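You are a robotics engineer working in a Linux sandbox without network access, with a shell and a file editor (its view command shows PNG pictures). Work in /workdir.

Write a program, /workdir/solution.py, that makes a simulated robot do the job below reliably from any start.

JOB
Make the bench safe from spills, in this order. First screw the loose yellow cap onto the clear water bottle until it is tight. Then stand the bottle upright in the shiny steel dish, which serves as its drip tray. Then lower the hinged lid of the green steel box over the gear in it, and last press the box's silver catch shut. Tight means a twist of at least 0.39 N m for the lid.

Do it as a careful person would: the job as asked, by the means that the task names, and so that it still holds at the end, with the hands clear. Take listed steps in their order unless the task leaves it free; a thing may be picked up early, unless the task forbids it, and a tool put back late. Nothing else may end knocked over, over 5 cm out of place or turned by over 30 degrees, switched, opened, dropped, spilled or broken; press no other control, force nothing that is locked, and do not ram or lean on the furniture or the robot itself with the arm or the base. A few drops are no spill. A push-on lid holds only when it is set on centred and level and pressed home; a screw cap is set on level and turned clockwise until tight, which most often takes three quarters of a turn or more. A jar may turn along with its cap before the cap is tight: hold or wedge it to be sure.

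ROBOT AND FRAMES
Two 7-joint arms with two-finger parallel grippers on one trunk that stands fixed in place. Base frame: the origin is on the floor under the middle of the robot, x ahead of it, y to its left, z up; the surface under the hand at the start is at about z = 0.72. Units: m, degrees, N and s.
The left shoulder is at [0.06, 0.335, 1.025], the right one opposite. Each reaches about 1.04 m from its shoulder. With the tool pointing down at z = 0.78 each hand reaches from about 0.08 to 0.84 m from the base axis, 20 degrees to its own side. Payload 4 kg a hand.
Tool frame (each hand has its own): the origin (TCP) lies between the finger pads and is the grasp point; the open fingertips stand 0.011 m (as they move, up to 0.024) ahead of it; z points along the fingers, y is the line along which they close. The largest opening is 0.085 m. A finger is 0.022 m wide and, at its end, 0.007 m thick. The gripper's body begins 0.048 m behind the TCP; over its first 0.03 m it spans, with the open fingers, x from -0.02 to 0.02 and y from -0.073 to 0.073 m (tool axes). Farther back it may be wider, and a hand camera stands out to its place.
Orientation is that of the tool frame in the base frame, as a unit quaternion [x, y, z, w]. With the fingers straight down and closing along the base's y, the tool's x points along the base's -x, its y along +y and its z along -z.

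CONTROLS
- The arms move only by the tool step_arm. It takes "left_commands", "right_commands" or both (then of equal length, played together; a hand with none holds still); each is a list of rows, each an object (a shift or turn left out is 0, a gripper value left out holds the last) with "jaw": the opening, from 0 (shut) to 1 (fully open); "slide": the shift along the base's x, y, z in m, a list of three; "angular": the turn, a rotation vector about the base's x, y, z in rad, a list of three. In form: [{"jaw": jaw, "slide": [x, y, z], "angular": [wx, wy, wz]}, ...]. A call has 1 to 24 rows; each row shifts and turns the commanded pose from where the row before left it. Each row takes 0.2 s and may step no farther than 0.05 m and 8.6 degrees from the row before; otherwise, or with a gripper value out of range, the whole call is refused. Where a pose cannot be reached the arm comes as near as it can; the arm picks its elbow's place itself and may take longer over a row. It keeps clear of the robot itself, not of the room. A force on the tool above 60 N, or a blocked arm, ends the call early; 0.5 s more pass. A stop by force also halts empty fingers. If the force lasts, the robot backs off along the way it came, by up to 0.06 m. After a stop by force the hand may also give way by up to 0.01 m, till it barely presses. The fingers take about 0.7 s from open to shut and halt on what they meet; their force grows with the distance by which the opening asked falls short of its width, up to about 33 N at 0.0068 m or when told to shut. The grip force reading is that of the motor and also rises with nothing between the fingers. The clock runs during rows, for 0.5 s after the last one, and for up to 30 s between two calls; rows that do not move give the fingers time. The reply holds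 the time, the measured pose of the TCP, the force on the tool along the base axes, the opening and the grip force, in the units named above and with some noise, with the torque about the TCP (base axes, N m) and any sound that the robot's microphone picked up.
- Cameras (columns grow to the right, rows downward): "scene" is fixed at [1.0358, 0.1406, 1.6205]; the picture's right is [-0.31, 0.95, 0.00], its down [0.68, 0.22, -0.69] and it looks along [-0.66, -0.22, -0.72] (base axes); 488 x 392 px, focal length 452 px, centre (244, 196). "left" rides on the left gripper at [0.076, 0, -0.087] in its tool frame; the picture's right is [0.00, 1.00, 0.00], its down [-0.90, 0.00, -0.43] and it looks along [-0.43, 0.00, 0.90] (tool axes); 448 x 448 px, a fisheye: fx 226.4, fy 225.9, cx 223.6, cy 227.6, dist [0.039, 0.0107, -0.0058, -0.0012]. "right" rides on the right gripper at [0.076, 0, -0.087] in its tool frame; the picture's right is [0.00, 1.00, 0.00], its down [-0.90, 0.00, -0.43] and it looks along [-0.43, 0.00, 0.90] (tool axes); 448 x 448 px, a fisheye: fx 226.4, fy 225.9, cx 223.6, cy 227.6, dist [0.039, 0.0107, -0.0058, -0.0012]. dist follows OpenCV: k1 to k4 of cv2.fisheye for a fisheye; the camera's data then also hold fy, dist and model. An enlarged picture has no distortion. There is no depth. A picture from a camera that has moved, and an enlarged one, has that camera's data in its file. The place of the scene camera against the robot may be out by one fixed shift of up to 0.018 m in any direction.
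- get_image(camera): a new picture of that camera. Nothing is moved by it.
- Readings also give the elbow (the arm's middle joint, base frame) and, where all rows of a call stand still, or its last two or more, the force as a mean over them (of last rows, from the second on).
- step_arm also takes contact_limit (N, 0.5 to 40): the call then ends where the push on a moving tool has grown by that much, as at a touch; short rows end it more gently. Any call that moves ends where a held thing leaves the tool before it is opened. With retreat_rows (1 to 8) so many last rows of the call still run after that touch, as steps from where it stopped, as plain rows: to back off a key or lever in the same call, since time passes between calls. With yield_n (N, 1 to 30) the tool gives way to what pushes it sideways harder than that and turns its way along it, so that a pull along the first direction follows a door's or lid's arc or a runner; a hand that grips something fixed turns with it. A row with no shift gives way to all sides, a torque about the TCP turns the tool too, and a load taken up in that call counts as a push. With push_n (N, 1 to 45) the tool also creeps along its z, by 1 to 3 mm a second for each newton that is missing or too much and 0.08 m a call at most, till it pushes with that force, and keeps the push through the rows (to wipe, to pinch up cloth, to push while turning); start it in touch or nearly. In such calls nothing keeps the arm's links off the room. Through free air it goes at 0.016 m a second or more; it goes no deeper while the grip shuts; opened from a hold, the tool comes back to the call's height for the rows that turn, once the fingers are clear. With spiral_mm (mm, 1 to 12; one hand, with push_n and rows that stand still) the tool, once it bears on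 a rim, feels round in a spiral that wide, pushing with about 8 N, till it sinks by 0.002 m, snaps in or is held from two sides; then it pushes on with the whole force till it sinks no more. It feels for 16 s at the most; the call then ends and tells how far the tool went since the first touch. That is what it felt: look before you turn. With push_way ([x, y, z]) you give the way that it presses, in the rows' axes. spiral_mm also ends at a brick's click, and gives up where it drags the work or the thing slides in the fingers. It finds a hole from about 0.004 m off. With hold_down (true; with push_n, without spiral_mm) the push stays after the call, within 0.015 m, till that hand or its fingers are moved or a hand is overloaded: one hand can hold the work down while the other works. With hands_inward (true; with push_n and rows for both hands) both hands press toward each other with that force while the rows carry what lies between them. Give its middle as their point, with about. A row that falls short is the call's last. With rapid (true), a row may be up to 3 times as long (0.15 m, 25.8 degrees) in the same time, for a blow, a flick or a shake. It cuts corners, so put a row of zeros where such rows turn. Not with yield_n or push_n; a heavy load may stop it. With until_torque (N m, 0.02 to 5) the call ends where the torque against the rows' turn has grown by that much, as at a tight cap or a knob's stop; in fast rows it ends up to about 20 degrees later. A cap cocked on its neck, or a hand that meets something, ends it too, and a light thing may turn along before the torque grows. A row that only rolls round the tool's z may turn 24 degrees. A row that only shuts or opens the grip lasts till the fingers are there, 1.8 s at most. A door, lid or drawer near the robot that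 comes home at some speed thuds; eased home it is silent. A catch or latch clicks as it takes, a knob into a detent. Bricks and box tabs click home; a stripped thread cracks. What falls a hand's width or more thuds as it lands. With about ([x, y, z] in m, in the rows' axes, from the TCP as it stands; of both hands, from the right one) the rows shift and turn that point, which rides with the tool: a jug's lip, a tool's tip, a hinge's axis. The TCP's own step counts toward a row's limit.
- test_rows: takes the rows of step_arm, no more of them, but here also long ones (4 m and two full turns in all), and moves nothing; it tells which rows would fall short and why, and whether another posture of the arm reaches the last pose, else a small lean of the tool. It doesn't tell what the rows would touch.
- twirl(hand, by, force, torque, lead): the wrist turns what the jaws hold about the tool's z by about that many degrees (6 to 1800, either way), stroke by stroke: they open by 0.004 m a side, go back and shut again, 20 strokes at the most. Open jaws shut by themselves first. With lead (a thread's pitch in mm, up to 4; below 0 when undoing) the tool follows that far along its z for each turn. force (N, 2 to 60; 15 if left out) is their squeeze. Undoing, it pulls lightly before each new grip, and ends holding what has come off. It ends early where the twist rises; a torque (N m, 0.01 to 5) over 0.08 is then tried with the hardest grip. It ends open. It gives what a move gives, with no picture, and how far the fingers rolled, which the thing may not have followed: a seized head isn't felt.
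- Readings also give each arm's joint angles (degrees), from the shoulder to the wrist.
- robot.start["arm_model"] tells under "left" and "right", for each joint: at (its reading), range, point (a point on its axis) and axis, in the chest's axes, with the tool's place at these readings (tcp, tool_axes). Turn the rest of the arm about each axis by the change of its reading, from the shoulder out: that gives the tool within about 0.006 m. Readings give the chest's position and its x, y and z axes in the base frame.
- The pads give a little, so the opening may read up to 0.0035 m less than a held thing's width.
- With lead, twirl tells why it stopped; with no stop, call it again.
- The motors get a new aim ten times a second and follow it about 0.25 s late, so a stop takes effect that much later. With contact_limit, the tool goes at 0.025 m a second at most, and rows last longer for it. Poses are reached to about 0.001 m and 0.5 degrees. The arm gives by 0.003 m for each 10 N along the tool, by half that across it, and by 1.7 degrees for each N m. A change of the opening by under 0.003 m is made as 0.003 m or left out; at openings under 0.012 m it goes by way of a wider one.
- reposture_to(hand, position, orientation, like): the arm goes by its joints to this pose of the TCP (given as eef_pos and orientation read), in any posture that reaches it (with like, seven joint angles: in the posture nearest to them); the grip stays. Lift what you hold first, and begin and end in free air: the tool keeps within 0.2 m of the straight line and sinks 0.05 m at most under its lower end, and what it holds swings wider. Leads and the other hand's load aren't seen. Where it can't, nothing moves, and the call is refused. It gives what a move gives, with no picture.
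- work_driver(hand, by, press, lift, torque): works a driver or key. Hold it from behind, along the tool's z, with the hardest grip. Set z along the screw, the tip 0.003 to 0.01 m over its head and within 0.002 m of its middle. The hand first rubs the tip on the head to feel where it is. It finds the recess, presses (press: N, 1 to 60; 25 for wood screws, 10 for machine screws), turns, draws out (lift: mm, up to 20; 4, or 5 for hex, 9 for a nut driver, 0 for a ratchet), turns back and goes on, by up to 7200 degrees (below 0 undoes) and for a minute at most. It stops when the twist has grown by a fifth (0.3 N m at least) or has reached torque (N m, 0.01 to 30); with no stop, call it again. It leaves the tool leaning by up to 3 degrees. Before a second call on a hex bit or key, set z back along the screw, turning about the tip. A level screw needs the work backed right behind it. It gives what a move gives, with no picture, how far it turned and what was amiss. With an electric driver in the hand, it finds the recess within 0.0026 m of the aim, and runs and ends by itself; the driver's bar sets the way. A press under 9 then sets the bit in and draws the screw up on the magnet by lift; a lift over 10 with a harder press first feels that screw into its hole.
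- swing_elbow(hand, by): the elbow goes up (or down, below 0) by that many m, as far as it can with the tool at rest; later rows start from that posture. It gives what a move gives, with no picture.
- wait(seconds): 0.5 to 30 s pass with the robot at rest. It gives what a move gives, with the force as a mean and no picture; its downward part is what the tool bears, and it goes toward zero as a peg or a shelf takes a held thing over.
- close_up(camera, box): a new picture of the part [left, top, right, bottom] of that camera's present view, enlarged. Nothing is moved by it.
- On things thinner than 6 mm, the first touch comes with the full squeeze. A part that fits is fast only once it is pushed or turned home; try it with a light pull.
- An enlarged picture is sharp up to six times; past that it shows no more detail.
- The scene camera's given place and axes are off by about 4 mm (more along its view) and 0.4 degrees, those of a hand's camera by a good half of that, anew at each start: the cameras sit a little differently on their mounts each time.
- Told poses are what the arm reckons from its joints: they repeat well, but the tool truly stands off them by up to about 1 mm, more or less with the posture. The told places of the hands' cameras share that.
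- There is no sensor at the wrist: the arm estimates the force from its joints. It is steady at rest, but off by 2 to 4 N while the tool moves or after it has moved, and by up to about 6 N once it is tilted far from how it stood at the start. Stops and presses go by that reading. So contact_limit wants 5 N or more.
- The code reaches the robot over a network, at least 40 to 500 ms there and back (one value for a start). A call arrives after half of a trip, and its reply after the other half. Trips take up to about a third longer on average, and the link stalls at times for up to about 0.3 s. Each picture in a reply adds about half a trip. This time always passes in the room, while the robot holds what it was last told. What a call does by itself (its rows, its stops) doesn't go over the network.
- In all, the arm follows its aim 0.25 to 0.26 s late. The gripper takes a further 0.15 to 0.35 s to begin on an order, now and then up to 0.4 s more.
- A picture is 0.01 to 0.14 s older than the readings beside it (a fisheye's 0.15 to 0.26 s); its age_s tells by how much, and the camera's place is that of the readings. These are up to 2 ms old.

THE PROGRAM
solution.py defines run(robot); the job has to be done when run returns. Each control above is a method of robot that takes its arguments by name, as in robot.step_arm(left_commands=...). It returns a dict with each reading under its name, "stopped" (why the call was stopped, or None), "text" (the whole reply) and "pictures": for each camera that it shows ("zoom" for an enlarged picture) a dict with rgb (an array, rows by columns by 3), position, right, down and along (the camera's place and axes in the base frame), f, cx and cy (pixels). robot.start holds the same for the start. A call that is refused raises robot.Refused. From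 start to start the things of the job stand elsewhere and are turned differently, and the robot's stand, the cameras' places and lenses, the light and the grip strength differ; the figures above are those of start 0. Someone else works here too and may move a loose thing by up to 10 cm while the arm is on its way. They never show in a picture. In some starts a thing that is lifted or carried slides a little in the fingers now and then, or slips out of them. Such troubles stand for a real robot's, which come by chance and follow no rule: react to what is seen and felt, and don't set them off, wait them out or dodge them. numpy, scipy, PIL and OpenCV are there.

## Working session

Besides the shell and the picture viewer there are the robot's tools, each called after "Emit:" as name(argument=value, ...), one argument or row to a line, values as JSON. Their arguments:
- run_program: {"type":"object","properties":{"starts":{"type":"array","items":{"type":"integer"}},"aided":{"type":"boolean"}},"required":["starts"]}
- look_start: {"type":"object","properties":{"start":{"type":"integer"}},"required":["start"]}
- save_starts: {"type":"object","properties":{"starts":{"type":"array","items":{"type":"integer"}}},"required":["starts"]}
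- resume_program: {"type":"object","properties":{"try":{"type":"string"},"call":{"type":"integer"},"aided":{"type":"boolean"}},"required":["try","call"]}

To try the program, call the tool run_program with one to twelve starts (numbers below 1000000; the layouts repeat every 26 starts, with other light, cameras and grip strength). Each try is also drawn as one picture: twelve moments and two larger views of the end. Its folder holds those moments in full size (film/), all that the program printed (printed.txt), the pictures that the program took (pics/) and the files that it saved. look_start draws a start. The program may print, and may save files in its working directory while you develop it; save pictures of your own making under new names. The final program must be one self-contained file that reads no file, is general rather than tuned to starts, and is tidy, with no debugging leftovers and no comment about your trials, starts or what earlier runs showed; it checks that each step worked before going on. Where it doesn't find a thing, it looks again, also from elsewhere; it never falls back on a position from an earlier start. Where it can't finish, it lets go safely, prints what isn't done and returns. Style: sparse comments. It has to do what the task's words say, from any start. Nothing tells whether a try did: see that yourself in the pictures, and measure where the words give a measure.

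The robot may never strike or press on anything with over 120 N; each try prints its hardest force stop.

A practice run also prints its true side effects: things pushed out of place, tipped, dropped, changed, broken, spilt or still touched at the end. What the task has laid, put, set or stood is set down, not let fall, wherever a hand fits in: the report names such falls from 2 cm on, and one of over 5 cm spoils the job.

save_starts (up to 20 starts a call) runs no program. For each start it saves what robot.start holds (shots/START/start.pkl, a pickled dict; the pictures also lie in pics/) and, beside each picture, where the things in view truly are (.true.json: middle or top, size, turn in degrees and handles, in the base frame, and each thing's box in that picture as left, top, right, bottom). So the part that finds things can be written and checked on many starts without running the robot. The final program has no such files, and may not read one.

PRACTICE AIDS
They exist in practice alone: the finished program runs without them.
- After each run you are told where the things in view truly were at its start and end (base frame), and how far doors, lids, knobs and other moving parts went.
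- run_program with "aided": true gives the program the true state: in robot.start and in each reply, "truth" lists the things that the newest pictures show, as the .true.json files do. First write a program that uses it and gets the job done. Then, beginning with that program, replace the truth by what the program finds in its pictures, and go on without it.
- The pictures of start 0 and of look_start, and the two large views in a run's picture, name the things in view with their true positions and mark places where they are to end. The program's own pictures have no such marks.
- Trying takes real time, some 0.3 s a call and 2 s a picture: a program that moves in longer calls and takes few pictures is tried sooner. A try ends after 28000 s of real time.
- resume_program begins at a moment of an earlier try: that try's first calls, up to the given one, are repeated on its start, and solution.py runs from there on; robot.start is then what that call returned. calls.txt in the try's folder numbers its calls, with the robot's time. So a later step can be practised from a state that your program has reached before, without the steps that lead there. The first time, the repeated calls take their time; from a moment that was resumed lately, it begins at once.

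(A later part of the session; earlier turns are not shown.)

```bash
cd /workdir; cat runs/046_start184/printed.txt; echo; cat runs/046_start184/calls.txt | head -120
```

```text
Trying to screw the cap on: the cap met no neck
Done: the bottle is capped and in its dish, the box is shut and latched.

1 1.3 s step_arm
2 16.8 s reposture_to
3 20.1 s reposture_to
4 21.0 s step_arm
5 21.1 s get_image
6 21.9 s close_up
7 23.0 s step_arm
8 23.2 s get_image
9 23.8 s close_up
10 25.9 s step_arm
11 26.0 s get_image
12 28.3 s step_arm
13 30.1 s step_arm
14 30.2 s get_image
15 31.9 s step_arm
16 32.0 s get_image
17 32.3 s close_up
18 33.6 s step_arm
19 46.0 s reposture_to
20 47.5 s step_arm
21 47.6 s get_image
22 47.9 s close_up
23 49.4 s step_arm
24 49.5 s get_image
25 49.8 s close_up
26 50.9 s step_arm
27 51.1 s get_image
28 51.3 s close_up
29 52.2 s step_arm
30 52.4 s get_image
31 52.6 s close_up
32 54.3 s step_arm
33 56.3 s step_arm
34 56.5 s get_image
35 56.7 s close_up
36 57.3 s get_image
37 57.5 s close_up
38 59.5 s step_arm
39 59.6 s get_image
40 59.9 s close_up
41 62.4 s step_arm
42 62.5 s get_image
43 62.8 s close_up
44 64.6 s step_arm
45 64.7 s get_image
46 64.9 s close_up
47 66.8 s step_arm
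48 66.9 s get_image
49 67.1 s close_up
50 68.9 s step_arm
51 69.1 s get_image
52 69.3 s close_up
53 70.5 s step_arm
54 70.6 s get_image
55 70.8 s close_up
56 73.0 s step_arm
57 73.2 s get_image
58 73.4 s close_up
59 74.8 s step_arm
60 76.2 s step_arm
61 77.1 s step_arm
62 79.0 s step_arm
63 79.2 s get_image
64 79.4 s close_up
65 85.0 s step_arm
66 87.4 s step_arm
67 87.5 s get_image
68 87.8 s close_up
69 93.9 s step_arm
70 94.0 s get_image
71 94.2 s close_up
72 95.8 s step_arm
73 96.1 s test_rows
74 97.5 s step_arm
75 99.0 s step_arm
76 99.1 s get_image
77 99.3 s close_up
78 100.6 s step_arm
79 100.8 s get_image
80 101.0 s close_up
81 102.1 s step_arm
82 102.2 s get_image
83 102.5 s close_up
84 103.4 s step_arm
85 107.3 s step_arm
86 108.2 s step_arm
87 109.6 s step_arm
88 109.8 s get_image
89 110.0 s close_up
90 113.3 s step_arm
91 115.4 s step_arm
92 115.5 s get_image
93 115.8 s close_up
94 117.1 s step_arm
95 117.3 s get_image
96 117.5 s close_up
97 118.7 s step_arm
98 118.8 s get_image
99 119.0 s close_up
100 120.2 s step_arm
101 122.7 s step_arm
102 123.7 s step_arm
103 124.5 s step_arm
104 124.7 s test_rows
105 126.8 s step_arm
106 129.6 s step_arm
107 134.4 s step_arm
108 135.7 s step_arm
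109 137.3 s step_arm
110 139.3 s step_arm
111 140.6 s step_arm
112 141.8 s step_arm
113 143.1 s step_arm
114 143.9 s step_arm
115 145.8 s step_arm
116 147.8 s step_arm
117 159.7 s reposture_to
118 164.9 s reposture_to
119 165.8 s step_arm
120 166.0 s get_image
```

View /workdir/runs/046_start184/film.png

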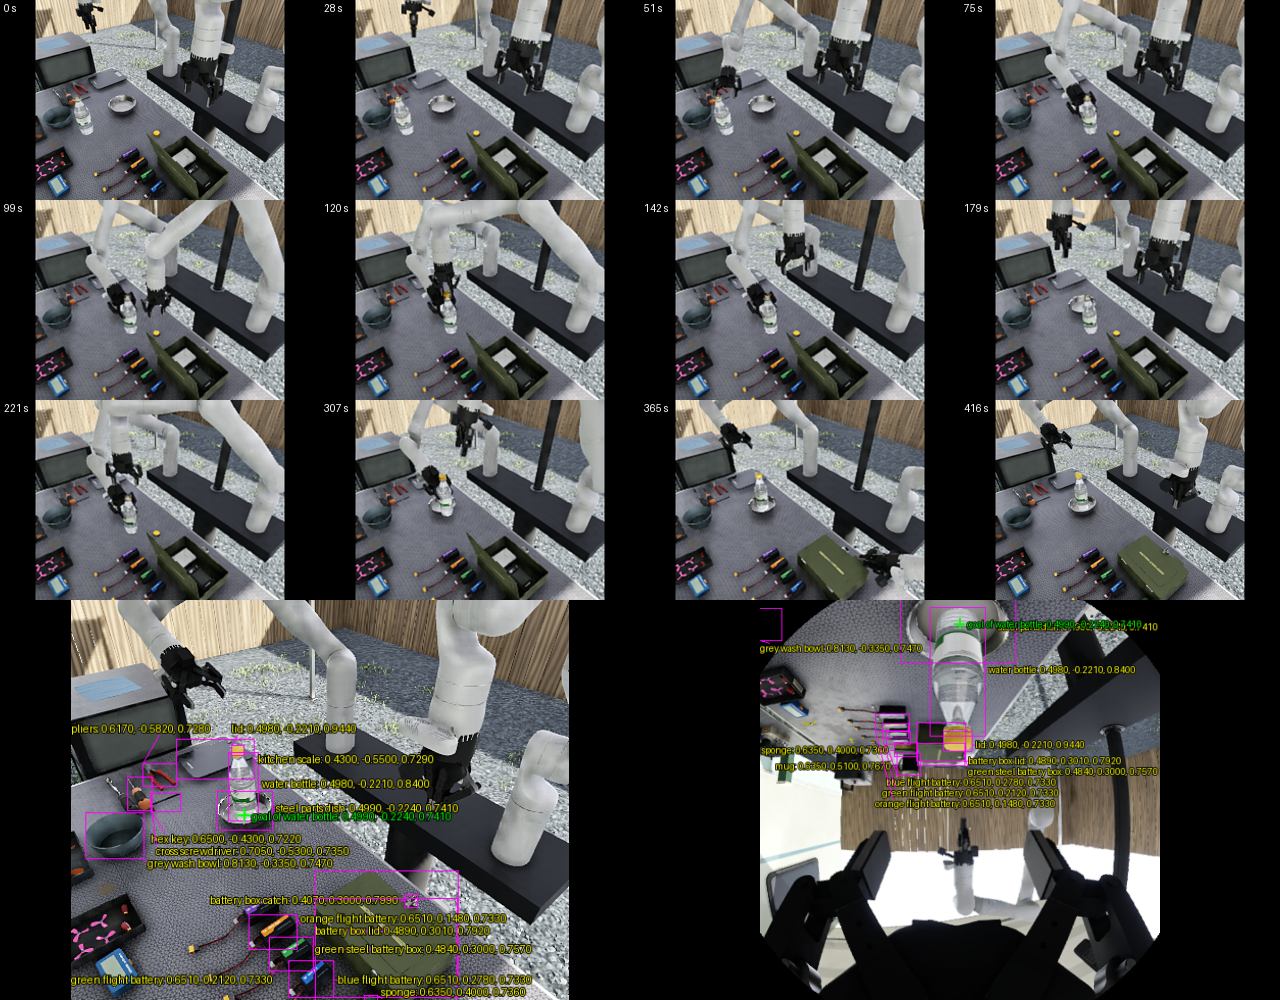

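```bash
cd /workdir; cat solution.py | sed -n 1,620p
```

```text
"""Cap the water bottle, stand it in the steel dish, then shut and latch the green box."""
import cv2
import numpy as np
from scipy.optimize import least_squares
from scipy.spatial.transform import Rotation as Rot

TABLE = 0.72
UP = np.array([0.0, 0.0, 1.0])

# Sizes of the things; heights are above their own foot.
CAP_R, CAP_H = 0.016, 0.013
CAP_PROFILE = [(0.0159, -0.0065), (0.0155, 0.0038), (0.0145, 0.006)]
RING_R, RING_H, RING_Z = 0.0157, 0.005, 0.1995
BOTTLE_R, LABEL_Z = 0.032, (0.0645, 0.1125)
GRIP_Z = 0.115
CAP_TIGHT, CAP_SEATED, CAP_ON_RIM = 0.0105, 0.0135, 0.020   # the cap's middle above the neck ring
DISH_R, DISH_H, DISH_FLOOR = 0.074, 0.042, 0.014
# The box's frame lies in the middle of its hinge, with x pointing to the back.
BOX_H, BOX_DEPTH, BOX_HALF = 0.070, 0.161, 0.117
LID_OPEN, TAB_REACH, TAB_END = 105.0, 0.175, 0.084
CATCH_X = -0.169

MAT_TINT = np.array([0.98, 1.0, 1.05], np.float32)
EDGE_CONTRAST = 0.3
GRID_STEP = 0.002
GRID = np.stack(np.meshgrid(np.arange(0.24, 1.0, GRID_STEP), np.arange(-0.64, 0.5, GRID_STEP),
                            indexing="ij"), -1)


def unit(v):
    return v / (np.linalg.norm(v, axis=-1, keepdims=True) + 1e-12)


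def at_height(p, z):
    return np.array([p[0], p[1], z])


def about_z(degrees):
    return Rot.from_euler("z", degrees, degrees=True)


def placed(pose, points):
    """Points of a thing in the base frame; a pose is a position followed by a rotation vector."""
    return pose[:3] + Rot.from_rotvec(pose[3:]).apply(points)


def level(position, yaw=0.0):
    return np.r_[position, 0.0, 0.0, np.radians(yaw)]


# ---------------------------------------------------------------- pictures

def project(pic, points):
    d = np.asarray(points, float) - pic["position"]
    x, y, z = d @ pic["right"], d @ pic["down"], d @ pic["along"]
    if pic.get("model") == "fisheye":
        r = np.hypot(x, y) + 1e-12
        t = np.minimum(np.arctan2(r, z), 1.5)
        scale = t * np.polyval([*pic["dist"][::-1], 1.0], t * t) / r
    else:
        scale = 1.0 / np.maximum(z, 1e-3)
    return np.stack([pic["cx"] + pic["f"] * x * scale, pic["cy"] + pic.get("fy", pic["f"]) * y * scale], -1)


def on_plane(pic, point, z):
    """Where the line of sight through a point meets the height z."""
    sight = point - pic["position"]
    return pic["position"] + sight * (z - pic["position"][2]) / sight[2]


def inside(pic, uv, margin=2):
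    h, w = pic["rgb"].shape[:2]
    ok = (uv[..., 0] > margin) & (uv[..., 0] < w - margin) & (uv[..., 1] > margin) & (uv[..., 1] < h - margin)
    if pic.get("model") == "fisheye":
        ok &= np.hypot(uv[..., 0] - pic["cx"], uv[..., 1] - pic["cy"]) < 1.12 * pic["f"] - margin
    return ok


def sample(image, uv):
    uv = uv.astype(np.float32)
    return cv2.remap(image, uv[..., 0], uv[..., 1], cv2.INTER_LINEAR, borderMode=cv2.BORDER_REPLICATE)


def channels(pic):
    return cv2.split(cv2.GaussianBlur(pic["rgb"], (0, 0), 0.6))


def yellow(pic):
    r, g, b = channels(pic)
    return np.clip((np.minimum(r, 1.3 * g) - b - 2 * np.maximum(g - r, 0)) / (r + 30) / 0.55, 0, 1.2)


def label(pic):
    """Green, filled in from the first to the last of it in each column."""
    r, g, b = channels(pic)
    green = np.clip(cv2.blur((g - np.maximum(r, 0.3 * r + 0.7 * b)) / (g + 30), (7, 1)) / 0.1 - 0.3, 0, 1)
    return np.minimum(np.maximum.accumulate(green), np.maximum.accumulate(green[::-1])[::-1])


def olive(pic):
    r, g, b = channels(pic)
    tint = np.clip((g - b - 2 * np.maximum(r - g, 0) - np.maximum(g - 1.5 * r, 0)) / (g + 12) / 0.25, 0, 1)
    return tint * np.clip((230 - g) / 50, 0, 1)


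def not_olive(pic):
    return 1 - olive(pic)


def warmth(pic):
    r, g, b = channels(pic)
    return (r - b) / (r + b + 30)


def brightness(pic):
    return np.log(sum(channels(pic)) / 3 + 20)


# ---------------------------------------------------------------- searching the bench

def top_view(pic, image, z):
    """The image laid onto the plane at height z, and where it has data."""
    uv = project(pic, np.dstack([GRID, np.full(GRID.shape[:2], z)]))
    return sample(image, uv), inside(pic, uv)


def white_balance(pic):
    """The gains that take a camera's colour cast out, from a picture that shows mostly the bench's mat."""
    colour, seen = top_view(pic, pic["rgb"].astype(np.float32), TABLE)
    mat = np.median(colour[seen], 0) + 1
    return MAT_TINT * mat[1] / mat


def band_mean(image, inner, outer, bearing=0.0, spread=np.pi):
    n = int(outer / GRID_STEP) + 1
    i, j = np.mgrid[-n:n + 1, -n:n + 1] * GRID_STEP
    r = np.hypot(i, j)
    sector = np.cos(np.arctan2(j, i) - bearing) >= np.cos(spread)
    kernel = ((r >= inner) & (r <= outer) & sector).astype(np.float32)
    return cv2.filter2D(image.astype(np.float32), -1, kernel / kernel.sum())


def cap_score(pic, z):
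    y, seen = top_view(pic, np.minimum(yellow(pic), 1), z)
    y *= seen
    sectors = np.sort([band_mean(y, 0.004, 0.015, k * np.pi / 4, np.pi / 8) for k in range(8)], 0)
    return (sectors[:3].mean(0) - 1.5 * band_mean(y, 0.027, 0.035)).clip(0)


def ring_score(pic):
    y, seen = top_view(pic, np.sqrt(np.clip(yellow(pic) - 0.04, 0, 0.6)), TABLE + RING_Z)
    y *= seen
    sectors = np.sort([band_mean(y, 0.011, 0.017, k * np.pi / 4, np.pi / 8) for k in range(8)], 0)
    return (sectors[1:4].mean(0) - 0.4 * band_mean(y, 0, 0.005) - 0.7 * band_mean(y, 0.025, 0.031)).clip(0)


def dish_score(pic):
    """A round rim of the right size about a floor that is neither bluer nor much darker than the mat."""
    image, seen = top_view(pic, brightness(pic), TABLE + DISH_H)
    gx, gy = np.gradient(cv2.GaussianBlur(image, (0, 0), 1.0))
    weight = seen / (gx * gx + gy * gy + 0.04 ** 2)
    n = int(DISH_R / GRID_STEP) + 4
    i, j = np.mgrid[-n:n + 1, -n:n + 1]
    band = np.abs(np.hypot(i, j) * GRID_STEP - DISH_R) < 0.004
    angle = 2 * np.arctan2(j, i)
    rim = sum(cv2.filter2D((part * weight).astype(np.float32), -1, (wave * band / band.sum()).astype(np.float32))
              for part, wave in ((gx * gx - gy * gy, np.cos(angle)), (2 * gx * gy, np.sin(angle))))
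    tint, _ = top_view(pic, np.clip(warmth(pic), -0.15, 0.1), TABLE + DISH_H * 0.7)
    warmer, lighter = (band_mean(v, 0, 0.06) - band_mean(v, 0.085, 0.1) for v in (tint, image))
    return rim.clip(0) * np.clip(1 + warmer / 0.025, 0, 1) * np.clip(2 + lighter / 0.2, 0, 1)


def bare_mat(pic):
    """Where the bench shows nothing but its grey mat."""
    smooth = cv2.GaussianBlur(pic["rgb"], (0, 0), 2)
    colour, seen = top_view(pic, np.log(smooth + 15), TABLE)
    off = colour - np.median(colour[seen], 0)
    return seen & (np.ptp(off, axis=-1) < 0.12) & (np.abs(off.mean(-1)) < 0.5)


def peaks(score, z, least, near=None, within=0.14, count=3):
    """The best places of a score over the bench."""
    score = score.copy()
    if near is not None:
        score[np.linalg.norm(GRID - near[:2], axis=-1) > within] = 0
    found = []
    while len(found) < count and score.max() > least:
        xy = GRID[np.unravel_index(score.argmax(), score.shape)]
        found.append(at_height(xy, z))
        score[np.linalg.norm(GRID - xy, axis=-1) < 0.03] = 0
    return found


# ---------------------------------------------------------------- outlines
# An outline gives, for an eye in the thing's own frame, edge points with their directions along and outward.

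def circle(radius, z, angles, axial):
    radial = np.c_[np.cos(angles), np.sin(angles), 0 * angles]
    return np.stack([radius * radial + z * UP, np.cross(UP, radial), radial + axial * UP], 1)


def line(a, b, outward, count=14):
    a, b = np.array(a, float), np.array(b, float)
    return np.array([[a + s * (b - a), unit(b - a), outward] for s in np.linspace(0.05, 0.95, count)])


def round_thing(profile, sector=(0, 180)):
    """The silhouette of a turned shape, given by (radius, height) from the bottom up; sector counts from the eye."""
    profile = np.array(profile)
    walls = np.r_[[[0, -1]], unit(np.diff(profile, axis=0)[:, ::-1] * [1, -1]), [[0, 1]]]
    off = np.radians(np.arange(sector[0] + 2.5, sector[1], 5))
    off = np.r_[-off, off]

    def outline(eye):
        bearing, away = np.arctan2(eye[1], eye[0]), np.hypot(eye[0], eye[1])
        parts = []
        for (r, z), below, above in zip(profile, walls, walls[1:]):
            if z > profile[0, 1] or eye[2] > z:
                sight = np.c_[away * np.cos(off) - r, np.full(len(off), eye[2] - z)]
                radial, axial = below + above
                parts.append(circle(r, z, bearing + off[(sight @ below > 0) != (sight @ above > 0)], axial / radial))
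        if away > 2 * abs(eye[2]):
            (r, low), (_, high) = profile[0], profile[-1]
            for a in bearing + np.arccos(min(1.0, r / away)) * np.array([-1, 1]):
                out = np.array([np.cos(a), np.sin(a), 0])
                parts.append(line(r * out + low * UP, r * out + high * UP, out, 5))
        return np.concatenate(parts)
    return outline


cap_outline = round_thing(CAP_PROFILE)
cap_top_outline = round_thing(CAP_PROFILE, sector=(85, 180))
capped_outline = round_thing([(RING_R, -CAP_TIGHT - RING_H / 2), *CAP_PROFILE[1:]])
ring_outline = round_thing([(RING_R, -RING_H / 2), (RING_R, RING_H / 2)], sector=(0, 105))


def label_outline(eye):
    """The label's green borders, about the place where the bottle is gripped."""
    angles = np.arctan2(eye[1], eye[0]) + np.radians(np.arange(-60, 61, 4))
    parts = [circle(BOTTLE_R, z - GRIP_Z, angles, 0) for z in LABEL_Z]
    parts[0][:, 2], parts[1][:, 2] = -UP, UP
    return np.concatenate(parts)


def box_outline(lid_angle):
    def outline(eye):
        t = np.radians(lid_angle)
        e = np.array([-np.cos(t), 0, np.sin(t)])
        side, back = np.array([0.0, 1, 0]), np.array([1.0, 0, 0])
        shut = lid_angle < 1
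        top = 0.003 * UP if shut else 0 * UP
        front = -BOX_DEPTH * back + (top if eye[0] > -BOX_DEPTH else -BOX_H * UP)
        parts = [line(front - BOX_HALF * side, front + BOX_HALF * side, -back, 24)]
        for s in (-1, 1):
            edge = s * BOX_HALF * side + (top if s * eye[1] < BOX_HALF else -BOX_H * UP)
            parts.append(line(edge, edge - BOX_DEPTH * back, s * side))
            if not shut:
                parts.append(line(s * BOX_HALF * side, s * BOX_HALF * side + BOX_DEPTH * e, s * side))
        if shut:
            parts.append(line(top - 0.002 * back - BOX_HALF * side, top - 0.002 * back + BOX_HALF * side, back))
        else:
            parts.append(line(0.1625 * e - BOX_HALF * side, 0.1625 * e + 0.035 * side, e, 20))
        return np.concatenate(parts)
    return outline


def tongue_outline(eye):
    """The part of the shut catch that lies over the lid, about the catch's pivot."""
    sides = [line((0.0095, w, 0), (0.0175, w, 0), (0, np.sign(w), 0), 10) for w in (-0.005, 0.005)]
    return np.concatenate([*sides, line((0.021, -0.002, 0), (0.021, 0.002, 0), (1, 0, 0), 4)])


def edge_normals(pic, outline, pose):
    turn = Rot.from_rotvec(pose[3:])
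    edges = outline(turn.inv().apply(pic["position"] - pose[:3]))
    points = placed(pose, edges[:, 0])
    uv = project(pic, points)
    along = unit(project(pic, points + 1e-4 * turn.apply(edges[:, 1])) - uv)
    normal = along[:, ::-1] * [1, -1]
    normal *= np.sign(np.sum(normal * (project(pic, points + 1e-4 * turn.apply(edges[:, 2])) - uv), 1))[:, None]
    nudged = project(pic, points + 1e-4 * unit(np.cross(points - pic["position"], turn.apply(edges[:, 1]))))
    scale = np.abs(np.sum((nudged - uv) * normal, 1)) / 1e-4
    keep = inside(pic, uv, 5)
    return edges[keep, 0], uv[keep], along[keep], normal[keep], scale[keep], len(edges)


def fit(pics, feature, outline, start, sigma, reaches):
    """Pulls an outline onto the edges in the pictures; gives the pose and the share of it that was found.

    sigma tells how far the pose may be off in the thing's own axes, reaches how far to search in each round."""
    images = [feature(pic) for pic in pics]
    sigma = np.array(sigma, float)
    free = np.flatnonzero(sigma)
    steps = np.linspace(-1.25, 1.25, 51)
    x, share = np.zeros(len(free)), 0.0

    def pose_of(x):
        change = np.zeros(6)
        change[free] = x * sigma[free]
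        return np.r_[placed(start, change[:3]), (Rot.from_rotvec(start[3:]) * Rot.from_rotvec(change[3:])).as_rotvec()]

    for reach in reaches:
        found, total = [], 0
        for pic, image in zip(pics, images):
            points, uv, along, normal, scale, count = edge_normals(pic, outline, pose_of(x))
            total += count
            if len(points) == 0:
                continue
            span = np.maximum(reach * scale, 3.0)[:, None]
            track = uv[:, None] + (span * steps)[..., None] * normal[:, None]
            profile = np.mean([sample(image, track + k * 0.2 * span[..., None] * along[:, None])
                               for k in (-1, -0.5, 0, 0.5, 1)], 0)
            drop = profile[:, :-10] - profile[:, 10:]
            slope = sum(profile[:, 5 - k:46 - k] - profile[:, 5 + k:46 + k] for k in range(1, 6))
            best = (slope * (1 - 0.3 * steps[5:-5] ** 2)).argmax(1)
            weight = np.clip(drop[np.arange(len(best)), best] / EDGE_CONTRAST - 0.5, 0, 1)
            target = uv + span * steps[5 + best][:, None] * normal
            found.append((pic, points, normal / (0.15 * span), target, weight))
        if not found:
            return pose_of(x), 0.0
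        weights = np.concatenate([f[4] for f in found])

        def misses(x):
            return np.concatenate([np.sum((project(pic, placed(pose_of(x), points)) - target) * normal, 1)
                                   for pic, points, normal, target, _ in found])

        def residuals(x):
            r = misses(x)
            return np.r_[0.4 * weights * np.sign(r) * np.sqrt(np.log1p(r * r)), x]

        x = least_squares(residuals, x, max_nfev=30).x
        share = np.sum((weights > 0.4) & (np.abs(misses(x)) < 2)) / total
    return pose_of(x), share


def looks_yellow(pic, place):
    """Whether some of the strong colour about this place is true yellow rather than orange."""
    patch = place + np.mgrid[-CAP_R:CAP_R:0.002, -CAP_R:CAP_R:0.002, 0:1].reshape(3, -1).T
    r, g, b = sample(pic["rgb"], project(pic, patch)[None])[0].T
    strong = b < 0.45 * r
    return np.sum(strong & (g > 0.75 * r)) > 0.1 * np.sum(strong)


def looks_hollow(pic, cap):
    """Whether a cap that lies flat is dark inside its rim all round, as it is with the open side up."""
    angles = np.radians(np.arange(0, 360, 10))
    rings = np.array([circle(r, CAP_H / 2, angles, 0)[:, 0] for r in np.arange(0.004, 0.0161, 0.0005)])
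    shade = sample(channels(pic)[0], project(pic, cap + rings))
    return np.mean(shade[:-8].min(0) < 0.72 * shade[-8:].max(0)) > 0.7


def search_box(pics, lid_angle):
    """A rough pose of the box: where its outline has olive inside and none outside."""
    images = [cv2.GaussianBlur(olive(pic), (0, 0), 1.5) for pic in pics]
    mass = sum(band_mean(np.multiply(*top_view(pic, image, TABLE + BOX_H)), 0, 0.13)
               for pic, image in zip(pics, images))
    middle = GRID[np.unravel_index(mass.argmax(), mass.shape)]
    shifts = np.mgrid[-0.14:0.141:0.01, -0.12:0.121:0.01, 0:1].reshape(3, -1).T
    best = (-np.inf, None)
    for yaw in range(-45, 46, 5):
        guess = level(at_height(middle, TABLE + BOX_H), yaw)
        score = 0
        for pic, image in zip(pics, images):
            edges = box_outline(lid_angle)(about_z(-yaw).apply(pic["position"] - guess[:3]))
            for way in (-1, 1):
                uv = project(pic, placed(guess, edges[:, 0] + way * 0.01 * edges[:, 2]) + shifts[:, None])
                score = score - way * (sample(image, uv) * inside(pic, uv)).mean(1)
        if score.max() > best[0]:
            best = (score.max(), level(guess[:3] + shifts[score.argmax()], yaw))
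    return best[1]


# ---------------------------------------------------------------- the arms

SHOULDER = {"left": np.array([0.06, 0.335]), "right": np.array([0.06, -0.335])}
FULL_OPENING = 0.085
TIP_AHEAD = 0.0225
TOUCH_N = 6
# Balls (x, y, z, radius in the tool frame) that fill the half-open hand: fingers, knuckles, body, camera, wrist.
HAND_BALLS = np.array([[0, -0.031, 0.01, 0.013], [0, 0.031, 0.01, 0.013], [0, -0.045, -0.05, 0.025],
                       [0, 0.045, -0.05, 0.025], [0, 0, -0.11, 0.045], [0.072, 0, -0.095, 0.03],
                       [0, 0, -0.2, 0.05], [0, 0, -0.28, 0.06]])
HOLD_PITCH = 30
HOLD_POSTURE = [-45, 58, -25, 100, -45, 50, -42]


class Setback(Exception):
    """A step went wrong in a way that letting go and looking again may mend."""


def tool(yaw, pitch=90):
    """Fingers pointing pitch degrees below the level, toward yaw, with the camera on the near side."""
    return about_z(yaw) * Rot.from_euler("y", pitch - 90, degrees=True) * Rot.from_quat([0, 1, 0, 0])


def heading(rot):
    """The yaw of a tool, counted within the turn that the left wrist can make."""
    y = rot.apply([0, 1, 0])
    return (np.degrees(np.arctan2(-y[0], y[1])) + 45) % 360 - 45


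def toward(yaw):
    return about_z(yaw).apply([1.0, 0, 0])


def apart(a, b):
    return np.linalg.norm(np.asarray(a)[..., :2] - np.asarray(b)[..., :2], axis=-1)


def from_segment(points, a, b):
    points, a, b = np.asarray(points)[..., :2], np.asarray(a)[..., :2], np.asarray(b)[..., :2]
    s = np.clip(np.sum((points - a) * (b - a), -1) / (np.sum((b - a) ** 2, -1) + 1e-12), 0, 1)
    return np.linalg.norm(points - a - s[..., None] * (b - a), axis=-1)


def bearing(v):
    return np.degrees(np.arctan2(v[1], v[0]))


def cells(points):
    index = np.rint((points[..., :2] - GRID[0, 0]) / GRID_STEP).astype(int).clip(0, np.array(GRID.shape[:2]) - 1)
    return index[..., 0], index[..., 1]


def hold_yaw(place):
    """The way to point at the bottle that leaves the right wrist at an easy distance from its shoulder."""
    d = place[:2] - SHOULDER["right"]
    reach, hand, wrist = np.linalg.norm(d), 0.27, 0.5
    cos = np.clip((reach ** 2 + hand ** 2 - wrist ** 2) / (2 * reach * hand), -0.3, np.cos(np.radians(35)))
    return bearing(d) + np.degrees(np.arccos(cos))


class Hand:
    def __init__(self, robot, name, readings):
        self.robot, self.name, self.readings = robot, name, readings
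        self.lens_shift, self.gains = np.zeros(3), None

    @property
    def pos(self):
        return np.array(self.readings[self.name + "_eef_pos"], float)

    @property
    def rot(self):
        return Rot.from_quat(self.readings[self.name + "_orientation"])

    @property
    def width(self):
        return self.readings[self.name + "_width"]

    def call(self, control, **arguments):
        reply = getattr(self.robot, control)(**arguments)
        self.readings.update(reply)
        return reply

    def play(self, rows, **options):
        for i in range(0, len(rows), 24):
            stopped = self.call("step_arm", **{self.name + "_commands": rows[i:i + 24]}, **options)["stopped"]
            if stopped:
                return stopped
        return None

    def rows_through(self, poses, step, turn):
        rows, pos, rot = [], self.pos, self.rot
        for goal, goal_rot in poses:
            yaw, goal_yaw = (heading(rot), heading(goal_rot)) if self.name == "left" else (0, 0)
            base = about_z(-yaw) * rot
            lean = (about_z(-goal_yaw) * goal_rot * base.inv()).as_rotvec()
            angle = np.degrees(np.linalg.norm(lean)) + abs(goal_yaw - yaw)
            n = int(np.ceil(max(1, np.linalg.norm(goal - pos) / step, angle / turn)))
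            way = [about_z(yaw + (goal_yaw - yaw) * s) * Rot.from_rotvec(lean * s) * base
                   for s in np.linspace(0, 1, n + 1)]
            rows += [{"slide": ((goal - pos) / n).tolist(), "angular": (b * a.inv()).as_rotvec().tolist()}
                     for a, b in zip(way, way[1:])]
            pos, rot = goal, goal_rot
        return rows

    def follow(self, poses, step=0.04, turn=8):
        goal, rot = poses[-1]
        for way in (poses, poses[-1:]):
            stopped = self.play(self.rows_through(way, step, turn))
            if stopped:
                raise Setback(f"the {self.name} hand was {stopped}")
            if np.linalg.norm(goal - self.pos) < 0.005 and (rot * self.rot.inv()).magnitude() < 0.06:
                return
        raise Setback(f"the {self.name} hand cannot reach {np.round(goal, 3)}")

    def can_follow(self, poses):
        reply = self.robot.test_rows(**{self.name + "_commands": self.rows_through(poses, 0.3, 30)})
        return "fall short" not in reply["text"]

    def go(self, goal, rot=None, **options):
        self.follow([(np.array(goal, float), self.rot if rot is None else rot)], **options)

    def go_exactly(self, goal, rot, **options):
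        for _ in range(3):
            self.go(goal, rot, **options)
            if np.linalg.norm(goal - self.pos) < 0.0006:
                break

    def rise(self, z, **options):
        if self.pos[2] < z - 0.003:
            self.go(at_height(self.pos, z), **options)

    def withdraw(self, z, rot=None):
        """Rises toward z as far as the arm allows, drawing back a little if it is stretched."""
        out = self.pos[:2] - SHOULDER[self.name]
        goal = at_height(SHOULDER[self.name] + out * min(1.0, 0.6 / np.linalg.norm(out)), z)
        if self.pos[2] < z - 0.003:
            self.play(self.rows_through([(goal, self.rot if rot is None else rot)], 0.04, 8))

    def feel(self, goal, rot=None, step=0.002):
        """Creeps toward the goal; tells whether it touched something on the way."""
        rows = self.rows_through([(np.array(goal, float), self.rot if rot is None else rot)], step, 2)
        return self.play(rows, contact_limit=TOUCH_N) is not None

    def open_to(self, width):
        self.play([{"jaw": min(1.0, width / FULL_OPENING)}])

    def reposture(self, goal, rot, like):
        reply = self.call("reposture_to", hand=self.name, position=[float(v) for v in goal],
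                          orientation=rot.as_quat().tolist(), like=like)
        if reply["stopped"]:
            raise Setback(f"the {self.name} arm was {reply['stopped']}")

    def corrected(self, pic):
        pic = {k: np.asarray(v) if isinstance(v, list) else v for k, v in pic.items()}
        if self.gains is None:
            self.gains = white_balance(pic)
        rgb = np.minimum(pic["rgb"] * self.gains, 255 * self.gains.min()).astype(np.float32)
        return dict(pic, rgb=rgb, position=pic["position"] + self.rot.apply(self.lens_shift))

    def look(self):
        return self.corrected(self.robot.get_image(camera=self.name)["pictures"][self.name])

    def zoom(self, pic, place, radius):
        """An enlarged picture of a ball of this radius in the present view."""
        size = pic["rgb"].shape[0]
        half = int(np.clip(pic["f"] * radius / np.linalg.norm(place - pic["position"]), 38, size / 2 - 1))
        u, v = (int(c) for c in np.clip(project(pic, place), half, size - half))
        reply = self.robot.close_up(camera=self.name, box=[u - half, v - half, u + half, v + half])
        return self.corrected(reply["pictures"]["zoom"])


# ---------------------------------------------------------------- the job

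LOOKOUT = {"left": ([0.48, 0.25, 1.12], tool(10, 80), [11, 12, 0, 84, 0, 74, 158]),
           "right": ([0.52, -0.38, 1.12], tool(-25, 80), [-5, 15, 0, 82, 0, 75, 160])}
VIEWPOINTS = [("left", *LOOKOUT["left"][:2]), ("right", *LOOKOUT["right"][:2]),
              ("left", [0.50, 0.04, 1.12], tool(-10, 80)), ("right", [0.60, -0.16, 1.12], tool(-5, 78)),
              ("right", [0.42, -0.20, 1.16], tool(-10, 90)), ("right", [0.66, -0.32, 1.10], tool(-25, 80)),
              ("left", [0.62, 0.08, 1.10], tool(-10, 80)), ("left", [0.42, 0.15, 1.16], tool(0, 90))]
DISH_LOOKOUT = ([0.50, 0.0, 1.16], tool(-22, 76))
CLOSE_ROUNDS = [0.008, 0.004, 0.002, 0.0013]
ALL_ROUNDS = [0.012, 0.008, 0.004, 0.002, 0.002]
LOOSE = [0.008, 0.008, 0.008, 0, 0, 0]
LEFT_REACH, WRIST_REACH = 0.63, 0.7
CAPPING_YAW = 45
TIPPING_YAW, TIPPING_PITCHES = 165, (55, 145)
ALL_YAWS = range(0, 271, 15)
CARRY_Z = 1.0
OVER_RIM = DISH_H + 0.025
TORQUE = 0.6
ATTEMPTS = 12


def lid_pose(box, angle):
    """The left hand with the lid's tab between its fingers, coming in from the side of the box."""
    t, pitch = np.radians([angle, np.interp(angle, [15, 45, LID_OPEN], [35, 42, 80])])
    along, normal = np.array([-np.cos(t), 0, np.sin(t)]), np.array([np.sin(t), 0, np.cos(t)])
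    z = np.cos(pitch) * toward(-80) - np.sin(pitch) * UP
    y = unit(normal - z * (normal @ z))
    x = np.cross(y, z)
    corner = TAB_REACH * along + [0, TAB_END, 0]
    tcp = corner + np.interp(angle, [10, 60], [-0.0045, 0]) * x + 0.011 * y - (TIP_AHEAD - 0.014) * z
    return placed(box, tcp), Rot.from_rotvec(box[3:]) * Rot.from_matrix(np.c_[x, y, z])


def catch_pose(box, angle, z, gap=0.0):
    """Shut fingers beside the catch's tongue when that has turned by angle from open."""
    tcp = [CATCH_X, 0, 0] + 0.018 * toward(angle - 90) - (0.011 + gap) * toward(angle)
    return at_height(placed(box, tcp), z), tool(np.degrees(box[5]) + 90 + angle)


class Job:
    def __init__(self, robot):
        readings = dict(robot.start)
        self.left, self.right = Hand(robot, "left", readings), Hand(robot, "right", readings)
        self.bottle = self.cap = self.dish = self.box = self.bare = self.neck_sight = None
        self.surveys, self.capped = 0, False
        self.holding_bottle = self.bottle_lifted = self.holding_cap = False

    # ------------------------------------------------------------ looking

    def measure_cap(self, hand, pic, guess):
        """The cap near the guess: its middle, the bearing of its axis if it stands on edge, and if it lies right."""
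        pic = hand.zoom(pic, guess, 0.04)
        if not looks_yellow(pic, guess):
            return None, None, False
        flat = on_plane(pic, guess, TABLE + CAP_H / 2)
        pose, share = fit([pic], yellow, cap_outline, level(flat), LOOSE, ALL_ROUNDS)
        if share > 0.8 and abs(pose[2] - flat[2]) < 0.022:
            return on_plane(pic, pose[:3], flat[2]), None, not looks_hollow(pic, pose[:3])
        upright = on_plane(pic, guess, TABLE + CAP_R)
        turns = [Rot.from_euler("yz", [90, bearing(pic["position"] - upright) + yaw], degrees=True)
                 for yaw in range(-75, 76, 30)]
        pose, share = max((fit([pic], yellow, cap_outline, np.r_[upright, turn.as_rotvec()],
                               [0.004, 0.008, 0.008, 0.3, 0, 0], ALL_ROUNDS) for turn in turns), key=lambda f: f[1])
        if share > 0.8:
            return on_plane(pic, pose[:3], upright[2]), bearing(Rot.from_rotvec(pose[3:]).apply(UP)), False
        return None, None, False

    def bottle_top(self, foot):
        """Where the bottle shows yellow: its neck ring, or the cap over that."""
        return foot + (RING_Z + CAP_TIGHT * self.capped) * UP

    def measure_top(self, hand, pic, foot, least=0.65):
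        top, outline = self.bottle_top(foot), capped_outline if self.capped else ring_outline
        pose, share = fit([hand.zoom(pic, top, 0.04)], yellow, outline, level(top), LOOSE, ALL_ROUNDS)
        return pose[:3] if share > least and abs(pose[2] - top[2]) < 0.022 else None
```

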